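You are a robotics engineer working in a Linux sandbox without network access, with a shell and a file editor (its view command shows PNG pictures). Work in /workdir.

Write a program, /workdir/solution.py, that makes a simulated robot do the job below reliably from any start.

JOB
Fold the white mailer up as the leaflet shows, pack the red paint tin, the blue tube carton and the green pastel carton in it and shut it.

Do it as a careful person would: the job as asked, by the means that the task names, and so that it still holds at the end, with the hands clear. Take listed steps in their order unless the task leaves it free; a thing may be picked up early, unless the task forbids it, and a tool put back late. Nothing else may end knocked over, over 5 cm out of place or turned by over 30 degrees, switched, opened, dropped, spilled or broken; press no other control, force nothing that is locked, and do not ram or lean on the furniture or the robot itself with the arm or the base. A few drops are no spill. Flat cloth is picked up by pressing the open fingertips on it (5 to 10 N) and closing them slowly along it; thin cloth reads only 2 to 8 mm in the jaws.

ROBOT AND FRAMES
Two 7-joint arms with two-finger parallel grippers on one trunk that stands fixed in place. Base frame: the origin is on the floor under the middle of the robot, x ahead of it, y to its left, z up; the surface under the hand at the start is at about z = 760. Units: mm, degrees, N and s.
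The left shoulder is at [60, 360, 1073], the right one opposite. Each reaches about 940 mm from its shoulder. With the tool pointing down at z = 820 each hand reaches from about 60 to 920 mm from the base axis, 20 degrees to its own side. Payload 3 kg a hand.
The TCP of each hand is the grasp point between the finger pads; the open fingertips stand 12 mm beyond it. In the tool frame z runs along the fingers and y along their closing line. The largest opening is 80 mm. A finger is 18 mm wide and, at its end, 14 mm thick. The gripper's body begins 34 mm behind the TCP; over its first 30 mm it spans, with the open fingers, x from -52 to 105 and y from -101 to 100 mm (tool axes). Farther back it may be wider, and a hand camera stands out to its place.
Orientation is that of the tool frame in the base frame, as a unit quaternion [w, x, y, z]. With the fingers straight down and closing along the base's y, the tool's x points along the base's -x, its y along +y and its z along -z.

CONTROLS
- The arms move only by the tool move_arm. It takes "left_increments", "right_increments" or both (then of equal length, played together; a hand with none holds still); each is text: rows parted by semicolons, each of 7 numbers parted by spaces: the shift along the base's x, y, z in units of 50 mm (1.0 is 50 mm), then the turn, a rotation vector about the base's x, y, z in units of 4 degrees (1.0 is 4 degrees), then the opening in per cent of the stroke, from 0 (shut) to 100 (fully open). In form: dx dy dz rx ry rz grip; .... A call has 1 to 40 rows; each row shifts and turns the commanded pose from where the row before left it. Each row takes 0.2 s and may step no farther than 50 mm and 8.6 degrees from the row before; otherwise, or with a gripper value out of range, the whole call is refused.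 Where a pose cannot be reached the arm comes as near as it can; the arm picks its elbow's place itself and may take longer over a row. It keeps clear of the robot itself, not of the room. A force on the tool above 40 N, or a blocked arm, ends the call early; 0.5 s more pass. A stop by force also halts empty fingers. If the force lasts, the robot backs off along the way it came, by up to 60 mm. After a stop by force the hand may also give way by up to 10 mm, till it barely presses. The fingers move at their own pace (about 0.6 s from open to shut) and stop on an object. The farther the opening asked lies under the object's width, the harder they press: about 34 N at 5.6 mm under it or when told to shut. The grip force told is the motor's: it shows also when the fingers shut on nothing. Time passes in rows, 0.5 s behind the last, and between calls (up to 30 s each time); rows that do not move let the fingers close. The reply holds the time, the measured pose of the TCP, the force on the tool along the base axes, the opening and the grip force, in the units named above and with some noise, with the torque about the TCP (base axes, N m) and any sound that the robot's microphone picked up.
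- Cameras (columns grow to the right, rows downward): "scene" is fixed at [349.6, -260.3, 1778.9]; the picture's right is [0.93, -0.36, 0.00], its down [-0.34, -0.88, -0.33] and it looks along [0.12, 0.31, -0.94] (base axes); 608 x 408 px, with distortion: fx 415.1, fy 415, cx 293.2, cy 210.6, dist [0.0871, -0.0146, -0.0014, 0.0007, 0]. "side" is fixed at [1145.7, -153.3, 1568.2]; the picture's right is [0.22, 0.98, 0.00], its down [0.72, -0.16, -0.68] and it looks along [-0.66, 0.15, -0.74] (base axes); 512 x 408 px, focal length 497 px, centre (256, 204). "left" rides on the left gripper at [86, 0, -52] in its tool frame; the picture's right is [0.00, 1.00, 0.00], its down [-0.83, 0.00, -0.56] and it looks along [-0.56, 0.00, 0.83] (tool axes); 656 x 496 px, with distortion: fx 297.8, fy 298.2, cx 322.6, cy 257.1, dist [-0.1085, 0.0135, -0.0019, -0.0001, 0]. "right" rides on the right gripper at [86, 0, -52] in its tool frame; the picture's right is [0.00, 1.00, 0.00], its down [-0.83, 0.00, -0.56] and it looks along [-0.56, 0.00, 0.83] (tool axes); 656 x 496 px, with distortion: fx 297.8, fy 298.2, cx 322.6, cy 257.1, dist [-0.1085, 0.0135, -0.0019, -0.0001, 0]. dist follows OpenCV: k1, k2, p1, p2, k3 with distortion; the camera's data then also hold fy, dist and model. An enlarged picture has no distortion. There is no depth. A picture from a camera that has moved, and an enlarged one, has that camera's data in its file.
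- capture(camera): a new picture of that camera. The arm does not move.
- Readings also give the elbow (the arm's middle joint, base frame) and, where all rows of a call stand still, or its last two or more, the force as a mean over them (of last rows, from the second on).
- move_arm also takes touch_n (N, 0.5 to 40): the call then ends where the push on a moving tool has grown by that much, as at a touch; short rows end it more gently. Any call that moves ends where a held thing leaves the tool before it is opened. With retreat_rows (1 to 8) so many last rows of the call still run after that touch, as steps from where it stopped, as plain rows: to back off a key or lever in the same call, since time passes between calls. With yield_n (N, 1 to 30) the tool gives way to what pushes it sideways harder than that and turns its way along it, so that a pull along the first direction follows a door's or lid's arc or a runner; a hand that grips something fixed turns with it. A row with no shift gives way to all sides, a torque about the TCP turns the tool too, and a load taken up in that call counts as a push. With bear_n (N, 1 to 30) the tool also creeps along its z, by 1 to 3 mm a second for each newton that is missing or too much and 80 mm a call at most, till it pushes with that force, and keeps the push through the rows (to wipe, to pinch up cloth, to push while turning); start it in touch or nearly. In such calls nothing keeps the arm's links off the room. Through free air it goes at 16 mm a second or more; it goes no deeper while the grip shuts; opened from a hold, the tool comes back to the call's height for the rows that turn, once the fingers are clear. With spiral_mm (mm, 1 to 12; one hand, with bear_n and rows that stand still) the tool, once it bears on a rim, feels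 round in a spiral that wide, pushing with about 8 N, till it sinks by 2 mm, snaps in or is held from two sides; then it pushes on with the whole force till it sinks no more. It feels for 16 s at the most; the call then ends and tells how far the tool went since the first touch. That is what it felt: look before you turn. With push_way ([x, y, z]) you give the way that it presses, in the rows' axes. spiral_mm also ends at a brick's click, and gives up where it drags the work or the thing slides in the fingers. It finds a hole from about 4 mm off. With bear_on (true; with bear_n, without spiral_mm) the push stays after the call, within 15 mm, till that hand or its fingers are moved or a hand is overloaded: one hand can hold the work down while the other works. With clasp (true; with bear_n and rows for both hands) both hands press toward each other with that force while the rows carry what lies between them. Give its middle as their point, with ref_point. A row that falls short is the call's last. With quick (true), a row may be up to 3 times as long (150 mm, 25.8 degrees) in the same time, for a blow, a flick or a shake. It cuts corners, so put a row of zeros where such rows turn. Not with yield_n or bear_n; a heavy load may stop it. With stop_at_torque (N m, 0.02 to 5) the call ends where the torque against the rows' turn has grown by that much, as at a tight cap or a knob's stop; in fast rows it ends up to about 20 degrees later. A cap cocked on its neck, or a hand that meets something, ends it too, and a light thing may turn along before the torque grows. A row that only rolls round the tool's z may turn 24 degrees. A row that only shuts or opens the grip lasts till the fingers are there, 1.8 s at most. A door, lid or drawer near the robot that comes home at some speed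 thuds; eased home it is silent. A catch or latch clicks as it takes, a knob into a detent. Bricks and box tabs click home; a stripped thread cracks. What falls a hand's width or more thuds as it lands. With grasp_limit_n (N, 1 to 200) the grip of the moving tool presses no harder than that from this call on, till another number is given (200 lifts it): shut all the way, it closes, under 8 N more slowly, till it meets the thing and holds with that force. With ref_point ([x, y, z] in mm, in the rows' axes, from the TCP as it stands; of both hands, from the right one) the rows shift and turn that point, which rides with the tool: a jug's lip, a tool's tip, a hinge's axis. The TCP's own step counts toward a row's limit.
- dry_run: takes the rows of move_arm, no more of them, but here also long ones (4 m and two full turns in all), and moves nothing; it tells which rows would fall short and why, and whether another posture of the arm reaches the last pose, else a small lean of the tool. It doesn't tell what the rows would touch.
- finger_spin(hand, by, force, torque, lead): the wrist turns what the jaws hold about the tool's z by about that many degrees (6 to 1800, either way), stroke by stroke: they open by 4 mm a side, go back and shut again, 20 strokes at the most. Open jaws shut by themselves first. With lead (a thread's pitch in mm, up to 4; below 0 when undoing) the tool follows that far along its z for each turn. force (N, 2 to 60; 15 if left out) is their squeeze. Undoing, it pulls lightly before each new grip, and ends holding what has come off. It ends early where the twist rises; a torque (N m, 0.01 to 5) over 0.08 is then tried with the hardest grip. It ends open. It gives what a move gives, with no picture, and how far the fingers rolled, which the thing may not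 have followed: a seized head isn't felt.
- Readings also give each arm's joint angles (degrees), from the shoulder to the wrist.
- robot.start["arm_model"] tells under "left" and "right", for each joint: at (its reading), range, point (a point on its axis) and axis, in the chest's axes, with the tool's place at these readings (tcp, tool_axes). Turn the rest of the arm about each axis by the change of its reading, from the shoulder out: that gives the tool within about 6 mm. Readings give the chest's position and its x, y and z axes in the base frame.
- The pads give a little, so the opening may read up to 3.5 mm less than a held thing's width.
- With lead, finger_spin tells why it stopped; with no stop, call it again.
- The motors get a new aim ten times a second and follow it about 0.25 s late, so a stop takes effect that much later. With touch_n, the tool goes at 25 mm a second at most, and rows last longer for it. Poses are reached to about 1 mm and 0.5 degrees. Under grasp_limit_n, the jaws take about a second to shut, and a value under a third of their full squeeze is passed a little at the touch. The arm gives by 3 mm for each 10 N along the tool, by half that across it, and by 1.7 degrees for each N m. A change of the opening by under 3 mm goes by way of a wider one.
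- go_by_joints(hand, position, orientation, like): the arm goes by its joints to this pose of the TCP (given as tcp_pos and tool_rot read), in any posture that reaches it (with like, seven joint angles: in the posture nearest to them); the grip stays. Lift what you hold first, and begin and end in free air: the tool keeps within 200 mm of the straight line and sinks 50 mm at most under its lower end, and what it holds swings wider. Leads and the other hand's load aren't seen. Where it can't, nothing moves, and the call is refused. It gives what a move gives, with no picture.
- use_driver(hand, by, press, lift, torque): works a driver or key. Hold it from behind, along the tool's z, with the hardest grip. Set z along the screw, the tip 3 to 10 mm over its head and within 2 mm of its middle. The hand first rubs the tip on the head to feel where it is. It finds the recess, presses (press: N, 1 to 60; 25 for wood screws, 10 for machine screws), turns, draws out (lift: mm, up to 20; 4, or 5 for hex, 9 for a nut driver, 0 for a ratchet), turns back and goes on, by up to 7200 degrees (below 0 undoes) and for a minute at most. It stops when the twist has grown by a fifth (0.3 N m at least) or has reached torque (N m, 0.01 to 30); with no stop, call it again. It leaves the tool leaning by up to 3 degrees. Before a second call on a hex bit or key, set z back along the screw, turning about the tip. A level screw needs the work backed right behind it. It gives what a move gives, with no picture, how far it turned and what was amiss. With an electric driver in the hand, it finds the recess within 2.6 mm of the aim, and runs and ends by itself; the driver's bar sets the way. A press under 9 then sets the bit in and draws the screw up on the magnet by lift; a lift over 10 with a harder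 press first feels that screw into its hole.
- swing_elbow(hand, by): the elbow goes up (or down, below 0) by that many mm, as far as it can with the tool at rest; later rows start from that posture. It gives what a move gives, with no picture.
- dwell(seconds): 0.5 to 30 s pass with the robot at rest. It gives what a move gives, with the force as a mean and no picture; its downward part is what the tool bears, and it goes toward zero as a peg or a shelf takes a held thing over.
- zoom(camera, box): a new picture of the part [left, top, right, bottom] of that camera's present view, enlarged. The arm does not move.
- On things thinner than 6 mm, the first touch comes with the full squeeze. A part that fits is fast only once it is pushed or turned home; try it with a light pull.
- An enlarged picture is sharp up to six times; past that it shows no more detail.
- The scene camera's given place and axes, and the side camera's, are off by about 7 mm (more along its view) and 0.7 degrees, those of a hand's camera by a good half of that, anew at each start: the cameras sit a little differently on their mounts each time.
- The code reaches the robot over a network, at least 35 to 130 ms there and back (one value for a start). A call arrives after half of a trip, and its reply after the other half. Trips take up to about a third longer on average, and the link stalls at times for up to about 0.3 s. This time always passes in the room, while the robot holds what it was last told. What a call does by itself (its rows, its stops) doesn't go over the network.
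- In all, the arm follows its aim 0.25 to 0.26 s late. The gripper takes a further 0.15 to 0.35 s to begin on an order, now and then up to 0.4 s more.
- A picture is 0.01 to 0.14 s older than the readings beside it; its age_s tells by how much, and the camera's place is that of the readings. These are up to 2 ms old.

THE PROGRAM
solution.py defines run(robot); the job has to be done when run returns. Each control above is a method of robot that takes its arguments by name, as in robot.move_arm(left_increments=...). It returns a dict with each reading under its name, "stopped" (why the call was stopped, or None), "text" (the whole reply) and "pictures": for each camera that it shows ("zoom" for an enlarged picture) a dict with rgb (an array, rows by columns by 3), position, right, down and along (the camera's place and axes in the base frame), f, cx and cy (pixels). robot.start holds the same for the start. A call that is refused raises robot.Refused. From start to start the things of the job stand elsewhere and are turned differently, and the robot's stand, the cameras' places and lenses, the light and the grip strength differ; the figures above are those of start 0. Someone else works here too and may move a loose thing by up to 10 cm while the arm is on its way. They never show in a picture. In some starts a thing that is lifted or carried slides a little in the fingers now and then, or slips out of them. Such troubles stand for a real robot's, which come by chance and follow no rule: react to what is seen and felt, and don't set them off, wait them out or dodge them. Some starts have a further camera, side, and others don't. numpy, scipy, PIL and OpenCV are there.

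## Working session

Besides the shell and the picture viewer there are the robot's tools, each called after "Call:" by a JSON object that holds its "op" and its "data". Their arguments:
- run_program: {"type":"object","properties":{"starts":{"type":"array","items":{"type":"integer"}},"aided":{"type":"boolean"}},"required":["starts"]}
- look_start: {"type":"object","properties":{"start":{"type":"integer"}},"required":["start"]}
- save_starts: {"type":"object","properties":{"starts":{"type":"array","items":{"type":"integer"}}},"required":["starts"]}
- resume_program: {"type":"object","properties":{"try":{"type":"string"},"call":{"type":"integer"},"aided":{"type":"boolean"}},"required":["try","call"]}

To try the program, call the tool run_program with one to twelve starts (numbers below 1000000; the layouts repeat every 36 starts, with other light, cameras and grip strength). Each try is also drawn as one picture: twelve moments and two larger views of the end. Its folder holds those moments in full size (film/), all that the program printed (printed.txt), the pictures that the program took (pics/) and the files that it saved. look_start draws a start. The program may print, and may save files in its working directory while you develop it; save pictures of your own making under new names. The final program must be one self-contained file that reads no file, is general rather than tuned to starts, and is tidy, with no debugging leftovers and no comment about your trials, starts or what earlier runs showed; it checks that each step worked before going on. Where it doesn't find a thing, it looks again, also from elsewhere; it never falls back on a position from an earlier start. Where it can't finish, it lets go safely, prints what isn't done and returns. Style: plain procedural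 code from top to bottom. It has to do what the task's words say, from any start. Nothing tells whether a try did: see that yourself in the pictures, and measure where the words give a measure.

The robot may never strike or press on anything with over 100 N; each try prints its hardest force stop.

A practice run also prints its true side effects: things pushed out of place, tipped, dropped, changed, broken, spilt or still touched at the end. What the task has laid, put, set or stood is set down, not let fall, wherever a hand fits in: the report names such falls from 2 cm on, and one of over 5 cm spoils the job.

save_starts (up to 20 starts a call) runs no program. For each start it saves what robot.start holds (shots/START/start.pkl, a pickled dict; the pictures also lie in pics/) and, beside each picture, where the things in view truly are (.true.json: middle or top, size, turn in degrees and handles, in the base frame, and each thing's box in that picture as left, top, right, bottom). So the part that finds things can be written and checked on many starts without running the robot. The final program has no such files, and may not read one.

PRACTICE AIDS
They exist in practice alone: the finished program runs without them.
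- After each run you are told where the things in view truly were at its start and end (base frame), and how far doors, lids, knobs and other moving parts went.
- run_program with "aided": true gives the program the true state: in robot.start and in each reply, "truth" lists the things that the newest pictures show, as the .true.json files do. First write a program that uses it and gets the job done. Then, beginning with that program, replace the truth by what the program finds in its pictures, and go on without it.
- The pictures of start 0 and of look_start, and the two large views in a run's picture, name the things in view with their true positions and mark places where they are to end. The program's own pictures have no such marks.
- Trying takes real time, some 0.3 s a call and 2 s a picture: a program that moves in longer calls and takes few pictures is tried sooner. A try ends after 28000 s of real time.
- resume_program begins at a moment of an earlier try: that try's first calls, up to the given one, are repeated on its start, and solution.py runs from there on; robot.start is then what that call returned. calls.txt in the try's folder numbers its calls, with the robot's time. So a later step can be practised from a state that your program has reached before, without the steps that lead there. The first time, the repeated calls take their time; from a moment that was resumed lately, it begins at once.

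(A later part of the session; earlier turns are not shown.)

```bash
cd /workdir; ls
```

```text
a1.py
a2.py
a3.py
a4.py
a5.py
bak
chk.py
dev.py
dv.py
dw.py
fv.py
geo.py
hg.py
layouts.pkl
lg
lib.py
mk.sh
mont.py
old
old_st1.py.txt
p0.py
p1.py
p2.py
p3.py
pics
rect.py
rep
rr.py
runs
shots
solution.py
start0
t1.py
t2.py
t3.py
tbl.py
tbl_.py
tl.py
tl2.py
v
v1.py
vt.py
vw.py
wr
```

```bash
cd /workdir; cat p0.py
```

```text
"""Fold the white mailer as its leaflet shows, pack the tin and the two cartons in it and shut it.

A hand is named by s: 1 is the right one, -1 the left one. The mailer's frame has its origin under the middle of its
floor, x along its long side, y toward the lid and z up. For the left hand x is mirrored, so that one routine serves
both sides. Lengths are in mm, angles in degrees, forces in N.
"""
import re
from itertools import combinations, product
from types import SimpleNamespace

import cv2
import numpy as np
from scipy.optimize import least_squares
from scipy.spatial.transform import Rotation as Rot

TABLE = 760
HAND = {1: 'right', -1: 'left'}
ITEMS = {'red paint tin': (110, 44, 18), 'blue tube carton': (82, 42, 17), 'green pastel carton': (52, 40, 17)}
DOWN = np.diag([-1., 1, -1])                              # the tool pointing down, its camera toward the robot
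UPRIGHT = np.array([[0., -1, 0], [-1, 0, 0], [0, 0, -1]])  # the same in the mailer's frame
STAY = (None, None, None)                                 # a waypoint is (position, axes, opening); None keeps it
G = SimpleNamespace()                                     # the robot, its last reply and what is known of the scene


class Mishap(Exception):
    """This attempt at a step has gone wrong."""


class Unfinished(Exception):
    """The job cannot be finished."""


# ---------------------------------------------------------------- geometry

def V(*a): return np.array(a, float)
def sin(a): return np.sin(np.radians(a))
def cos(a): return np.cos(np.radians(a))
def rx(a): return Rot.from_euler('x', a, degrees=True).as_matrix()
def ry(a): return Rot.from_euler('y', a, degrees=True).as_matrix()
def rz(a): return Rot.from_euler('z', a, degrees=True).as_matrix()
def wrap(a, period=360): return (a + period / 2) % period - period / 2
def place(state): return V(state['x'], state['y'], TABLE)
def mailer_axes(): return rz(G.box['yaw'])


def pose(s, p, spin=0, tx=0, ty=0, at=(0, 0, 0), grip=None):
    """The waypoint that puts a point of the fingers at p in the mailer's frame.

    The point lies at `at` from the middle of the fingertips, before the hand leans. With spin 0 the jaws close along
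    x and the camera is to the front; with 90 they close along y and the camera is outward. The hand's top leans to
    the front by tx and outward by ty.
    """
    frame, lean = mailer_axes() @ np.diag([s, 1., 1]), rx(tx) @ ry(ty)
    tcp = V(*p) + lean @ (V(0, 0, 12) - at)
    return place(G.box) + frame @ tcp, frame @ lean @ rz(spin) @ UPRIGHT @ np.diag([1., s, 1]), grip


def beside(s, p, pitch=0, at=(0, 0, 0), grip=None):
    """The same for a hand that lies on its side, pointing inward with its camera up."""
    return pose(s, p, -90, pitch, 75, at, grip)


def finger_point(s, at, spin=0):
    """Where the hand, as commanded, has that point of its fingers, in the mailer's frame."""
    p, R, _ = G.aim[s]
    offset = R @ np.diag([1., s, 1]) @ UPRIGHT.T @ (rz(-spin) @ at - (0, 0, 12))
    return mailer_axes().T @ (p + offset - place(G.box)) * (s, 1, 1)


def way(s, d): return mailer_axes() @ V(s * d[0], d[1], d[2])
def shift(s, d): return G.aim[s][0] + way(s, d), None, None
def opening(mm): return None, None, mm


# ---------------------------------------------------------------- moving the arms

def reading(s, name): return np.array(G.reply[HAND[s] + '_' + name], float)
def width(s): return float(reading(s, 'gripper_width'))
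def force(s): return reading(s, 'wrist_force')


def take_aim_from_readings(s, grip):
    """The commanded pose is the measured one, less what the arm gives under its load."""
    R, F = Rot.from_quat(np.roll(reading(s, 'tool_rot'), -1)).as_matrix(), force(s)
    G.aim[s] = reading(s, 'tcp_pos') - .15 * F - .15 * R[:, 2] * (R[:, 2] @ F), R, grip


def interpolate(now, waypoints, step, turn):
    poses = []
    for waypoint in waypoints:
        p, R, grip = goal = [old if new is None else new for old, new in zip(now, waypoint)]
        spin = Rot.from_matrix(R @ now[1].T).as_rotvec()
        n = max(1, int(np.ceil(max(np.linalg.norm(p - now[0]) / step, np.degrees(np.linalg.norm(spin)) / turn) - 1e-6)))
        poses += [(now[0] + (p - now[0]) * k / n, Rot.from_rotvec(spin * k / n).as_matrix() @ now[1], grip)
                  for k in range(1, n + 1)]
        now = goal
    return poses


def as_rows(now, poses):
    rows = []
    for before, (p, R, grip) in zip([now] + poses, poses):
        spin = np.degrees(Rot.from_matrix(R @ before[1].T).as_rotvec())
        rows.append(' '.join('%.5f' % x for x in [*(p - before[0]) / 50, *spin / 4, grip / .8]))
    return ';'.join(rows)


def both(paths, step=40, turn=8, carrying=False, **options):
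    """Take the hands through their waypoints together. Tells whether a touch that was asked for ended the move."""
    poses = {s: interpolate(G.aim[s], path, step, turn) for s, path in paths.items()}
    length = max(map(len, poses.values()))
    poses = {s: path + path[-1:] * (length - len(path)) for s, path in poses.items()}
    G.reply = G.robot.move_arm(**{HAND[s] + '_increments': as_rows(G.aim[s], poses[s][:40]) for s in poses}, **options)
    G.clicks += G.reply.get('heard', '').count('click')
    stopped, short = G.reply['stopped'] or '', 'out of reach' in G.reply['text']
    row = re.search(r'row (\d+)', stopped)
    done = int(row.group(1)) if row else min(length, 40)
    for s in poses:
        G.aim[s] = poses[s][done - 1]
        astray = np.linalg.norm(force(s)) < 2 < np.linalg.norm(reading(s, 'tcp_pos') - G.aim[s][0])
        if stopped or short or astray or 'bear_n' in options:
            take_aim_from_readings(s, G.aim[s][2])
    if 'left the tool' in stopped:
        if carrying:
            raise Mishap('what the hand held slipped out')
        done -= 1
    elif stopped and 'touch_n' in options:
        return True
    elif stopped:
        raise Mishap(stopped)
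    return done < length and both({s: poses[s][done:] for s in poses}, step, turn, carrying, **options)


def move(s, *waypoints, **options):
    return both({s: waypoints}, **options)


def take_posture(s, waypoint, joints):
    quaternion = np.roll(Rot.from_matrix(waypoint[1]).as_quat(), 1)
    G.reply = G.robot.go_by_joints(hand=HAND[s], position=list(waypoint[0]), orientation=list(quaternion), like=joints)
    take_aim_from_readings(s, G.aim[s][2])


def home(*hands):
    """Take the hands to their own sides, with the elbows outward."""
    joints = [-75, 44, 92, 133, -52, 62, 4]
    rest = {s: (V(540, -250 * s, TABLE + 200), rz(45 * s) @ DOWN, None) for s in hands}
    upright = {s: [rest[s]] for s in hands if G.aim[s][1][2, 2] < -.5}
    if upright:
        both(upright)
    for s in hands:
        if np.abs(reading(s, 'joint angles') - joints).max() > 15:
            take_posture(s, rest[s], joints)


def lie_down(s):
    take_posture(s, beside(s, (210, 20, 170)), [-10, 35, 20, 125, 85, 60, 25])


def press(s, newtons):
    """Bear down with this force until the hand next moves."""
    for push in (5, newtons, newtons, newtons):
        move(s, *[STAY] * 4, bear_n=push, push_way=[0, 0, -1], bear_on=True)
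        if push == newtons and force(s)[2] > .7 * newtons:
            return
    raise Mishap('the hand finds nothing to bear on')


def back_off():
    """Let go of whatever is held or touched, and take both hands clear."""
    for s in sorted(HAND, key=lambda s: -G.aim[s][0][2]):
        for leg in ('open', 'draw back', 'rise', 'home'):
            p, R, _ = G.aim[s]
            try:
                if leg == 'open':
                    move(s, opening(min(80, width(s) + 16)), STAY, grasp_limit_n=200)
                elif leg == 'draw back' and p[2] < TABLE + 190:
                    move(s, (p - 70 * R[:, 2], None, None), step=15)
                elif leg == 'rise' and p[2] < TABLE + 260:
                    move(s, (V(p[0], p[1] - 50 * s, TABLE + 260), None, None), step=20)
                elif leg == 'home':
                    home(s)
            except (Mishap, G.robot.Refused) as trouble:
                print('While backing off:', trouble)
```

```bash
cd /workdir; cat p1.py
```

```text
# ---------------------------------------------------------------- pictures

def blur(image, sigma): return cv2.GaussianBlur(image, (0, 0), sigma)
def ramp(a, low, high): return np.clip((a - low) / (high - low), 0, 1).astype(np.float32)


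def through(matrix, points):
    q = np.c_[points, np.ones(len(points))] @ matrix.T
    return q[:, :2] / q[:, 2:]


def as_view(s, picture, gap):
    """A hand's picture without distortion, in logarithmic colour, with its fingers (that far apart) masked."""
    K = V((picture['f'], 0, picture['cx']), (0, picture.get('fy', picture['f']), picture['cy']), (0, 0, 1))
    wide = K + V((0, 0, 50), (0, 0, 30), (0, 0, 0))
    rows, columns = picture['rgb'].shape[:2]
    u, v = cv2.initUndistortRectifyMap(K, V(*picture.get('dist', [0] * 5)), None, wide, (columns + 100, rows + 60), cv2.CV_32FC1)
    seen = ((u > 1) & (v > 1) & (u < columns - 2) & (v < rows - 2)).astype(np.uint8)
    lens = V((0, 1, 0), (-.828, 0, -.561), (-.561, 0, .828))
    for side in (1, -1):
        finger = V(*[(x, side * (gap / 2 + y), z) for z, half, back in ((15, 15, 20), (-12, 18, 34), (-32, 24, 64))
                     for x in (-half, half) for y in (-6, back)])
        pixels = through(wide @ np.c_[lens, lens @ V(-86, 0, 52)], finger)
        cv2.fillConvexPoly(seen, cv2.convexHull(pixels.astype(np.int32)), 0)
    colours = np.log(cv2.remap(picture['rgb'].astype(np.float32), u, v, cv2.INTER_LINEAR) + 6)
    return SimpleNamespace(s=s, K=wide, at=V(*picture['position']), seen=seen, colours=colours,
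                           axes=V(picture['right'], picture['down'], picture['along']))


def take_view(s):
    return as_view(s, G.robot.capture(camera=HAND[s])['pictures'][HAND[s]], width(s))


def view_from(x, y, apart, spin, height=340):
    """A view by each hand, the two standing that far to either side of (x, y)."""
    both({s: [(V(x, y - s * apart, TABLE + height), rz(s * spin) @ DOWN, 80), STAY, STAY] for s in HAND})
    return [take_view(s) for s in HAND]


def camera(view, mount=None):
    """The matrix that takes a point of the room into the picture."""
    mount = G.mount[view.s] if mount is None else mount
    R = Rot.from_rotvec(np.radians(mount[:3])).as_matrix() @ view.axes
    return view.K @ np.c_[R, -R @ (view.at + mount[3:] @ view.axes)]


def on_table(P):
    return np.c_[P[:, :2], P[:, 2] * TABLE + P[:, 3]]


def grid(corner, step):
    return V((step, 0, corner[0]), (0, step, corner[1]), (0, 0, 1))


def plan(view, image, corner, size, step):
    """The image laid out on the table (columns along x, rows along y), and where it is valid."""
    H = on_table(camera(view)) @ grid(corner, step)
    def warp(a): return cv2.warpPerspective(a, H, size, flags=cv2.INTER_LINEAR | cv2.WARP_INVERSE_MAP)
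    x, y = np.meshgrid(np.arange(size[0]) * step + corner[0], np.arange(size[1]) * step + corner[1])
    near = np.hypot(x - view.at[0], y - view.at[1]) < 1.6 * (view.at[2] - TABLE)
    return warp(image), (warp(view.seen.astype(np.float32)) > .99) & near


def matches(views, levels):
    """For each two views, the pixels at which they show the same spots of the table's pattern."""
    corner, size, step = (250, -650), (400, 870), 1.5
    patterns, masks, pairs = [], [], []
    for view in views:
        grey, valid = plan(view, view.colours[..., 1], corner, size, step)
        patterns.append(np.clip(128 + 150 * (blur(grey, .8) - blur(grey, 6)), 0, 255).astype(np.uint8))
        masks.append(cv2.erode(valid.astype(np.uint8), np.ones((25, 25)), borderValue=0))
    for i, j in combinations(range(len(views)), 2):
        a = cv2.goodFeaturesToTrack(patterns[i], 150, .08, 12, mask=masks[i] & masks[j], blockSize=9)
        if a is not None:
            b = cv2.calcOpticalFlowPyrLK(patterns[i], patterns[j], a, None, winSize=(21, 21), maxLevel=levels)[0]
            back = cv2.calcOpticalFlowPyrLK(patterns[j], patterns[i], b, None, winSize=(21, 21), maxLevel=levels)[0]
            good = (np.linalg.norm(back - a, axis=2) < .3) & (np.linalg.norm(b - a, axis=2) < 15)
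            pairs.append([(views[k], through(on_table(camera(views[k])) @ grid(corner, step), spots[good]))
                          for k, spots in ((i, a), (j, b))])
    return pairs


def calibrate(views):
    """Find how the cameras sit on the hands: all views have to agree on the table's pattern."""
    usual = np.tile((2, 2, 2, 20, 20, 20), 2)
    def misfit(m):
        mounts = {1: m[:6], -1: m[6:]}
        spots = [[through(np.linalg.inv(on_table(camera(view, mounts[view.s]))), pixels) for view, pixels in pair]
                 for pair in pairs]
        return np.concatenate([(a - b).ravel() for a, b in spots] + [m / usual])
    m = np.zeros(12)
    for levels in (2, 1):
        G.mount = {1: m[:6], -1: m[6:]}
        pairs = matches(views, levels)
        for scale in (2, .4):
            m = least_squares(misfit, m, loss='cauchy', f_scale=scale, x_scale=usual).x
    G.mount = {1: m[:6], -1: m[6:]}
    return (np.abs(misfit(m)) < .6).sum() > 400


def table_edge(views):
    """The x of the table's front edge: the long line where the dark floor gives way to the bright cloth."""
    steps = []
    for view in views:
        grey, valid = plan(view, view.colours[..., 1], (240, -550), (160, 550), 2)
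        steps.append(np.where(valid[:, 4:] & valid[:, :-4], np.clip(grey[:, 4:] - grey[:, :-4], -.5, .5), np.nan))
    steps = np.vstack(steps)
    return 244 + 2 * int(np.argmax(blur(np.nansum(steps, 0) / (np.isfinite(steps).sum(0) + 200), 1)))


# ---------------------------------------------------------------- models and their fit to the pictures

# The blank's panels: the panel it hangs on, its crease (axis and place) and its outline on the side of +x.
PANELS = {
    'floor': (None, 'y', 0, [(88, -54), (88, 54)]),
    'front': ('floor', 'y', -54, [(85, -112.5), (85, -54)]),
    'back': ('floor', 'y', 54, [(85, 54), (85, 113)]),
    'lid': ('back', 'y', 113, [(77.5, 113), (77.5, 217.5)]),
    'flap': ('lid', 'y', 217.5, [(72.8, 217.5), (72.8, 249), (70, 259), (62, 267.5), (51, 270.5)]),
    'front ear': ('front', 'x', 85, [(85, -57.3), (134.3, -57.3), (134.3, -94.5), (109.5, -109), (85, -110.5)]),
    'back ear': ('back', 'x', 85, [(85, 57.3), (134.3, 57.3), (134.3, 94.5), (109.5, 109), (85, 110.5)]),
    'wing': ('lid', 'x', 77, [(77, 210.5), (127, 193), (127, 160), (115, 141), (102, 126), (85, 116.5), (77, 115.5)]),
    'outer': ('floor', 'x', 88.2, [(88.2, -55.3), (147.3, -55.3), (147.3, 55.3), (88.2, 55.3)]),
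    'top': ('outer', 'x', 147.3, [(147.3, -51), (154.2, -51), (154.2, 51), (147.3, 51)]),
    'inner': ('top', 'x', 154.2, [(154.2, -48), (210.3, -48), (212, -38), (212, 38), (210.3, 48), (154.2, 48)])}
FOLDS = [key for name, (parent, axis, _, _) in PANELS.items() if parent
         for key in ([(name, 1), (name, -1)] if axis == 'x' else [name])]


def mailer_faces(state):
    """Both faces of each panel, in the mailer's frame, with the folds at the angles that the state gives."""
    faces, frames = [], {}
    for name, (parent, axis, at, outline) in PANELS.items():
        for s in (1, -1) if axis == 'x' else (0,):
            angle = state.get((name, s) if s else name, 0)
            c, n = cos(angle), sin(angle) * np.sign(at)
            fold = V((c, 0, -n * s), (0, 1, 0), (n * s, 0, c)) if s else V((1, 0, 0), (0, c, -n), (0, n, c))
            crease = V(s * at, 0, 1.5) if s else V(0, at, 1.5)
            R, t = frames.get((parent, s)) or frames.get((parent, 0)) or (np.eye(3), V(0, 0, 1))
            R, t = frames[name, s] = R @ fold, t + R @ (crease - fold @ crease)
            corners = cv2.convexHull(np.float32([(k * x, y) for x, y in outline for k in ((s,) if s else (1, -1))]))[:, 0]
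            faces += [corners @ R[:, :2].T + 3 * R[:, 2] + t, corners[::-1] @ R[:, :2].T + t]
    return faces


def item_faces(state):
    corners = V(*product((-.5, .5), (-.5, .5), (0, 1))) * ITEMS[state['name']] + (0, 0, state['level'])
    return [corners[list(face)] for face in ((1, 5, 7, 3), (0, 4, 5, 1), (4, 6, 7, 5), (6, 2, 3, 7), (2, 0, 1, 3))]


def faces_in_room(state):
    R = rz(state['yaw'])
    return [face @ R.T + place(state) for face in (item_faces if state['name'] in ITEMS else mailer_faces)(state)]


def silhouette(P, faces, shape):
    mask, handedness = np.zeros(shape, np.float32), np.linalg.det(P[:, :3])
    for face in faces:
        pixels = (16 * through(P, face)).astype(np.int32)
        if cv2.contourArea(pixels, oriented=True) * handedness < 0:
            cv2.fillConvexPoly(mask, pixels, 1, shift=4)
    return mask


def likeness(view, name):
    """How much each pixel looks like the named thing. The card is less yellow than the table and all on it."""
    r, g, b = cv2.split(blur(view.colours, .7))
    if name in ITEMS:
        excess = {'red': r - np.maximum(g, b) - .25, 'blue': b - np.maximum(r, g), 'green': g - np.maximum(r, b) + .08}
        return ramp(excess[name.split()[0]], .15, .35)
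    yellow = (r + g) / 2 - b
    flat, valid = plan(view, np.dstack([yellow, r - g, g]), (G.edge - 20, -500), (140, 330), 3)
    blank = valid & (blur(np.abs(flat - blur(flat, 2)).max(2), 2) < .02) & (flat[..., 2] > np.percentile(flat[valid, 2], 40))
    if blank.sum() > 100:
        G.white[view.s] = np.median(flat[blank], 0)[:2]
    return ramp(np.abs(yellow - G.white[view.s][0]), .09, .03) * ramp(np.abs(r - g - G.white[view.s][1]), .2, .1)


def contrast(image, seen, sigma):
    seen = seen.astype(np.float32)
    return (image - blur(image * seen, sigma) / (blur(seen, sigma) + 1e-3)) * seen


def search(views, maps, state, yaws, reach, step=4):
    """The thing's best place within reach (along x and y) of where the state has it, and its best turn."""
    middle, m = place(state)[:2], (V(*reach) / step).astype(int)
    n = int((1.2 * max(np.linalg.norm(face - place(state), axis=1).max() for face in faces_in_room(state)) + 20) / step)
    flats = [contrast(*plan(view, image, middle - (m + n) * step, tuple(2 * (m + n) + 1), step), 20 / step)
             for view, image in zip(views, maps)]
    cameras = [np.linalg.inv(on_table(camera(view)) @ grid(middle - n * step, step)) @ camera(view) for view in views]
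    found = []
    for yaw in yaws:
        faces = faces_in_room({**state, 'yaw': yaw})
        score = sum(cv2.matchTemplate(flat, silhouette(P, faces, (2 * n + 1, 2 * n + 1)), cv2.TM_CCORR)
                    for flat, P in zip(flats, cameras))
        cell = np.unravel_index(score.argmax(), score.shape)[::-1]
        found.append((score.max(), *middle + (cell - m) * step, yaw))
    return {**state, **dict(zip(('x', 'y', 'yaw'), max(found)[1:]))}


def scorer(views, maps, sigma):
    """A function that tells how well the outline for a state lies on the outline in the pictures."""
    pictures = [(camera(view), contrast(image, view.seen, sigma)) for view, image in zip(views, maps)]
    def score(state):
        faces = faces_in_room(state)
        return sum(float(silhouette(P, faces, image.shape).ravel() @ image.ravel()) for P, image in pictures)
    return score


def refine(views, maps, state, steps):
    """Vary the state's values, in steps from the given sizes down, for as long as the fit gets better."""
    for sigma, scales in ((8, (1, .5)), (2.5, (.25, .12))):
        score = scorer(views, maps, sigma)
        best = score(state)
        for scale in scales:
            for _ in range(8):
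                before = best
                for key, sign in product(steps, (1, -1)):
                    trial = {**state, key: state[key] + sign * scale * steps[key]}
                    value = score(trial)
                    if value > best:
                        best, state = value, trial
                if best == before:
                    break
    return state


def agreement(views, maps, state):
    """How much more the pictures look like the thing just inside its outline than just outside (up to 1)."""
    inside, outside = [], []
    for view, image in zip(views, maps):
        mask = silhouette(camera(view), faces_in_room(state), image.shape)
        for values, spread in ((inside, cv2.erode), (outside, cv2.dilate)):
            values += list(image[(spread(mask, np.ones((3, 3))) != spread(mask, np.ones((9, 9)))) & (view.seen > 0)])
    return np.mean(inside) - np.mean(outside) if min(len(inside), len(outside)) > 100 else 0


def fit_mailer(views, state, reach, turn, unsure=()):
    """The mailer as the views show it near that state, with the folds that are unsure measured anew; or None."""
    maps = [likeness(view, 'mailer') for view in views]
    state = search(views, maps, state, state['yaw'] + np.arange(-turn, turn + 1, 4), reach)
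    state = refine(views, maps, state, dict(x=4, y=4, yaw=1.5))
    score = scorer(views, maps, 8)
    for key in unsure:
        angles = range(-72 if key == 'lid' else 0, 115, 6)
        state[key] = max(angles, key=lambda a: score({**state, key: a}) - .1 * abs(a - state[key]))
    loose = [key for key in ('front', 'back', 'lid', 'flap', *unsure) if state[key] or key == 'lid' and state['back']]
    state = refine(views, maps, state, {'x': 3, 'y': 3, 'yaw': 1.2, **dict.fromkeys(loose, 4)})
    G.quality = agreement(views, maps, state)
    return state if G.quality > .5 else None


def fit_item(views, state, reach):
    """The item as the views show it within reach of that state; or None."""
    maps = [likeness(view, state['name']) for view in views]
    state = refine(views, maps, search(views, maps, state, range(-90, 90, 10), reach, 3), dict(x=4, y=4, yaw=5))
    G.quality = agreement(views, maps, state)
    return state if G.quality > .55 else None


# ---------------------------------------------------------------- looking

def survey():
    """Look the table over: how the cameras sit, where its edge is, and where the blank and the items lie."""
    views = []
    for turned in (0, 25):
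        home(1, -1)
        for x, apart, spin, height in ((440, 340, 0, 340), (500, 150, 0, 340), (520, 260, 90, 340), (480, 300, 165, 340), (520, 250, 45, 200)):
            views += view_from(x + turned, 0, apart, spin - turned * (spin > 0), height)
        if calibrate(views):
            G.edge = table_edge(views)
            high = [view for view in views if view.at[2] > TABLE + 330]
            flat = dict(dict.fromkeys(FOLDS, 0), name='mailer', x=G.edge + 200, y=0, yaw=0)
            G.box = fit_mailer(high, flat, (220, 350), 180)
            G.items = {name: fit_item(high, anywhere(name), (200, 680)) for name in ITEMS}
            if G.box and all(G.items.values()):
                return home(1, -1)
    raise Unfinished('the mailer and the three things are not all to be seen')


def anywhere(name):
    return dict(name=name, x=G.edge + 190, y=0, yaw=0, level=0)


def look(*unsure):
    """Find the mailer anew, and measure the folds that are unsure."""
    views, middle = [], place(G.box) + mailer_axes() @ V(0, 0 if G.box['back'] else 55, 0)
    for ahead, spin, reach, turn in ((-20, 90, 20, 4), (-110, 55, 130, 40), (70, 125, 220, 180)):
        views += view_from(min(middle[0] + ahead, 640), middle[1], 150, spin)
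        box = fit_mailer(views, G.box, (reach, reach), turn, unsure)
        if box:
            G.box = box
            return home(1, -1)
    raise Unfinished('the mailer is not to be seen as it should be')


def look_for(name):
    """Find an item anywhere on the table."""
    views = []
    home(1, -1)
    for x, apart, spin in ((G.edge + 120, 340, 0), (G.edge + 120, 150, 0), (520, 260, 90), (500, 340, -50)):
        views += view_from(x, 0, apart, spin)
        item = fit_item(views, anywhere(name), (200, 680))
        if item:
            G.items[name] = item
            return home(1, -1)
    raise Unfinished('the %s is not to be seen' % name)
```

```bash
cd /workdir; cat p2.py
```

```text
# ---------------------------------------------------------------- handling the items

def above(item, tips, grip=None):
    return place(item) + (0, 0, 12 + tips), rz(item['yaw']) @ DOWN, grip


def finger_room(name, other):
    """How far the other item is from where the open fingers go down beside this one."""
    item, half = G.items[name], ITEMS[name][1] / 2
    fingers = V(*product((-9, 0, 9), (-half - 23, -half - 8, half + 8, half + 23), (0,))) @ rz(item['yaw']).T + place(item)
    local = (fingers - place(G.items[other])) @ rz(G.items[other]['yaw'])
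    return (np.abs(local) - V(*ITEMS[other]) / 2)[:, :2].max(1).min()


def sight(s, name, tips, spin):
    """Go over the item and look at it from there. Tells whether it lies where the hand has gone."""
    item = G.items[name]
    item['yaw'] = wrap(item['yaw'] - s * spin, 180) + s * spin
    move(s, above(item, tips, 80), STAY)
    found = fit_item([take_view(s)], item, (130, 130))
    if found:
        found['yaw'] = wrap(found['yaw'] - item['yaw'], 180) + item['yaw']
        G.items[name] = found
    return found and np.linalg.norm(place(found) - place(item))


def pick(s, name, tips, spin):
    """Grip the item across its middle and lift it a little."""
    for _ in range(6):
        off = sight(s, name, 150, spin)
        if off is None:
            look_for(name)
        elif off < 25:
            off = sight(s, name, 60, spin)
            if off is None or off > 6:
                move(s, shift(s, (0, 0, 90)))
                continue
            item, wide = G.items[name], ITEMS[name][1]
            move(s, above(item, 28, wide + 16))
            if not move(s, above(item, tips), step=5, touch_n=4):
                move(s, opening(0), STAY, STAY)
                if wide - 5 < width(s) < wide + 2:
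                    return move(s, above(item, 30), step=15, carrying=True)
            move(s, opening(wide + 24), STAY, shift(s, (0, 0, 120)))
    raise Unfinished('the %s cannot be picked up' % name)


def check_held(s, name):
    if width(s) < ITEMS[name][1] - 6:
        raise Mishap('the %s slipped out' % name)


def out_of_the_way(item):
    length, wide, _ = ITEMS[item['name']]
    reach = (length * abs(sin(item['yaw'])) + wide * abs(cos(item['yaw']))) / 2
    gap = place(item) - place(G.box) - mailer_axes() @ V(0, 55, 0)
    return abs(item['y']) > 365 + reach and abs(gap[1]) > 240 + reach and np.linalg.norm(gap) > 250 + reach


def park(name):
    """Set the item down toward the table's end, clear of the folding."""
    item = G.items[name]
    s = -1 if item['y'] > (place(G.box) + mailer_axes() @ V(0, 55, 0))[1] else 1
    spots = [dict(item, x=G.edge + x, y=-s * y, yaw=0) for x in range(75, 240, 30) for y in range(400, 620, 20)]
    spots = [spot for spot in spots if out_of_the_way(spot)
             and all(np.linalg.norm(place(spot) - place(G.items[other])) > 115 for other in ITEMS if other != name)]
    spot = min(spots, key=lambda spot: np.linalg.norm(place(spot) - place(item)) + abs(spot['y']))
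    pick(s, name, 5, 20)
    move(s, above(spot, 30), step=25, carrying=True)
    check_held(s, name)
    move(s, above(spot, 5.5), step=5, touch_n=4, carrying=True)
    move(s, opening(width(s) + 16), STAY, STAY, above(spot, 130))
    G.items[name] = spot


def clear_room():
    """Move aside the items that lie where the mailer is folded, or too near each other to be gripped."""
    for _ in range(9):
        room = {name: {other: finger_room(name, other) for other in ITEMS if other != name} for name in ITEMS}
        names = [name for name in ITEMS if not out_of_the_way(G.items[name]) or any(room[other].get(name, 99) < 3 for other in ITEMS)]
        if not names:
            return home(1, -1)
        name = max(names, key=lambda name: (min(3, *room[name].values()), abs(G.items[name]['y'])))
        try:
            park(name)
        except Mishap as trouble:
            print('Moving the %s aside: %s' % (name, trouble))
            back_off()
            look_for(name)
    raise Unfinished('there is no room to fold the mailer')


def in_box(s, name):
    """Whether the hand sees the item lying in the mailer."""
    expected = dict(G.items[name], x=G.box['x'], y=G.box['y'], level=G.level)
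    move(s, pose(s, (0, -20, 170), 20, grip=80), STAY)
    found = fit_item([take_view(s)], expected, (60, 60))
    return found and (np.abs(mailer_axes().T @ (place(found) - place(G.box))) < (66, 42, 1)).all()


def pack(name):
    """Lay the item lengthwise on what is in the mailer. The hand leans to the front to pass the lid."""
    s = -1 if G.items[name]['y'] > G.box['y'] else 1
    low = max(26.5, G.level + 13)
    def at(x, y, z): return pose(s, (x, y, z), 90, 12)
    pick(s, name, 7, 75)
    move(s, at(220, -60, 40), at(160, -60, 86), at(0, -60, 86), at(0, -4, 85), at(0, 7, low + 16), step=30, carrying=True)
    check_held(s, name)
    move(s, at(0, 8.5, low), step=4, touch_n=4, carrying=True)
    move(s, opening(width(s) + 6), STAY, STAY, at(0, 4, low + 24), at(0, -8, 90), at(0, -40, 130), step=30)
```

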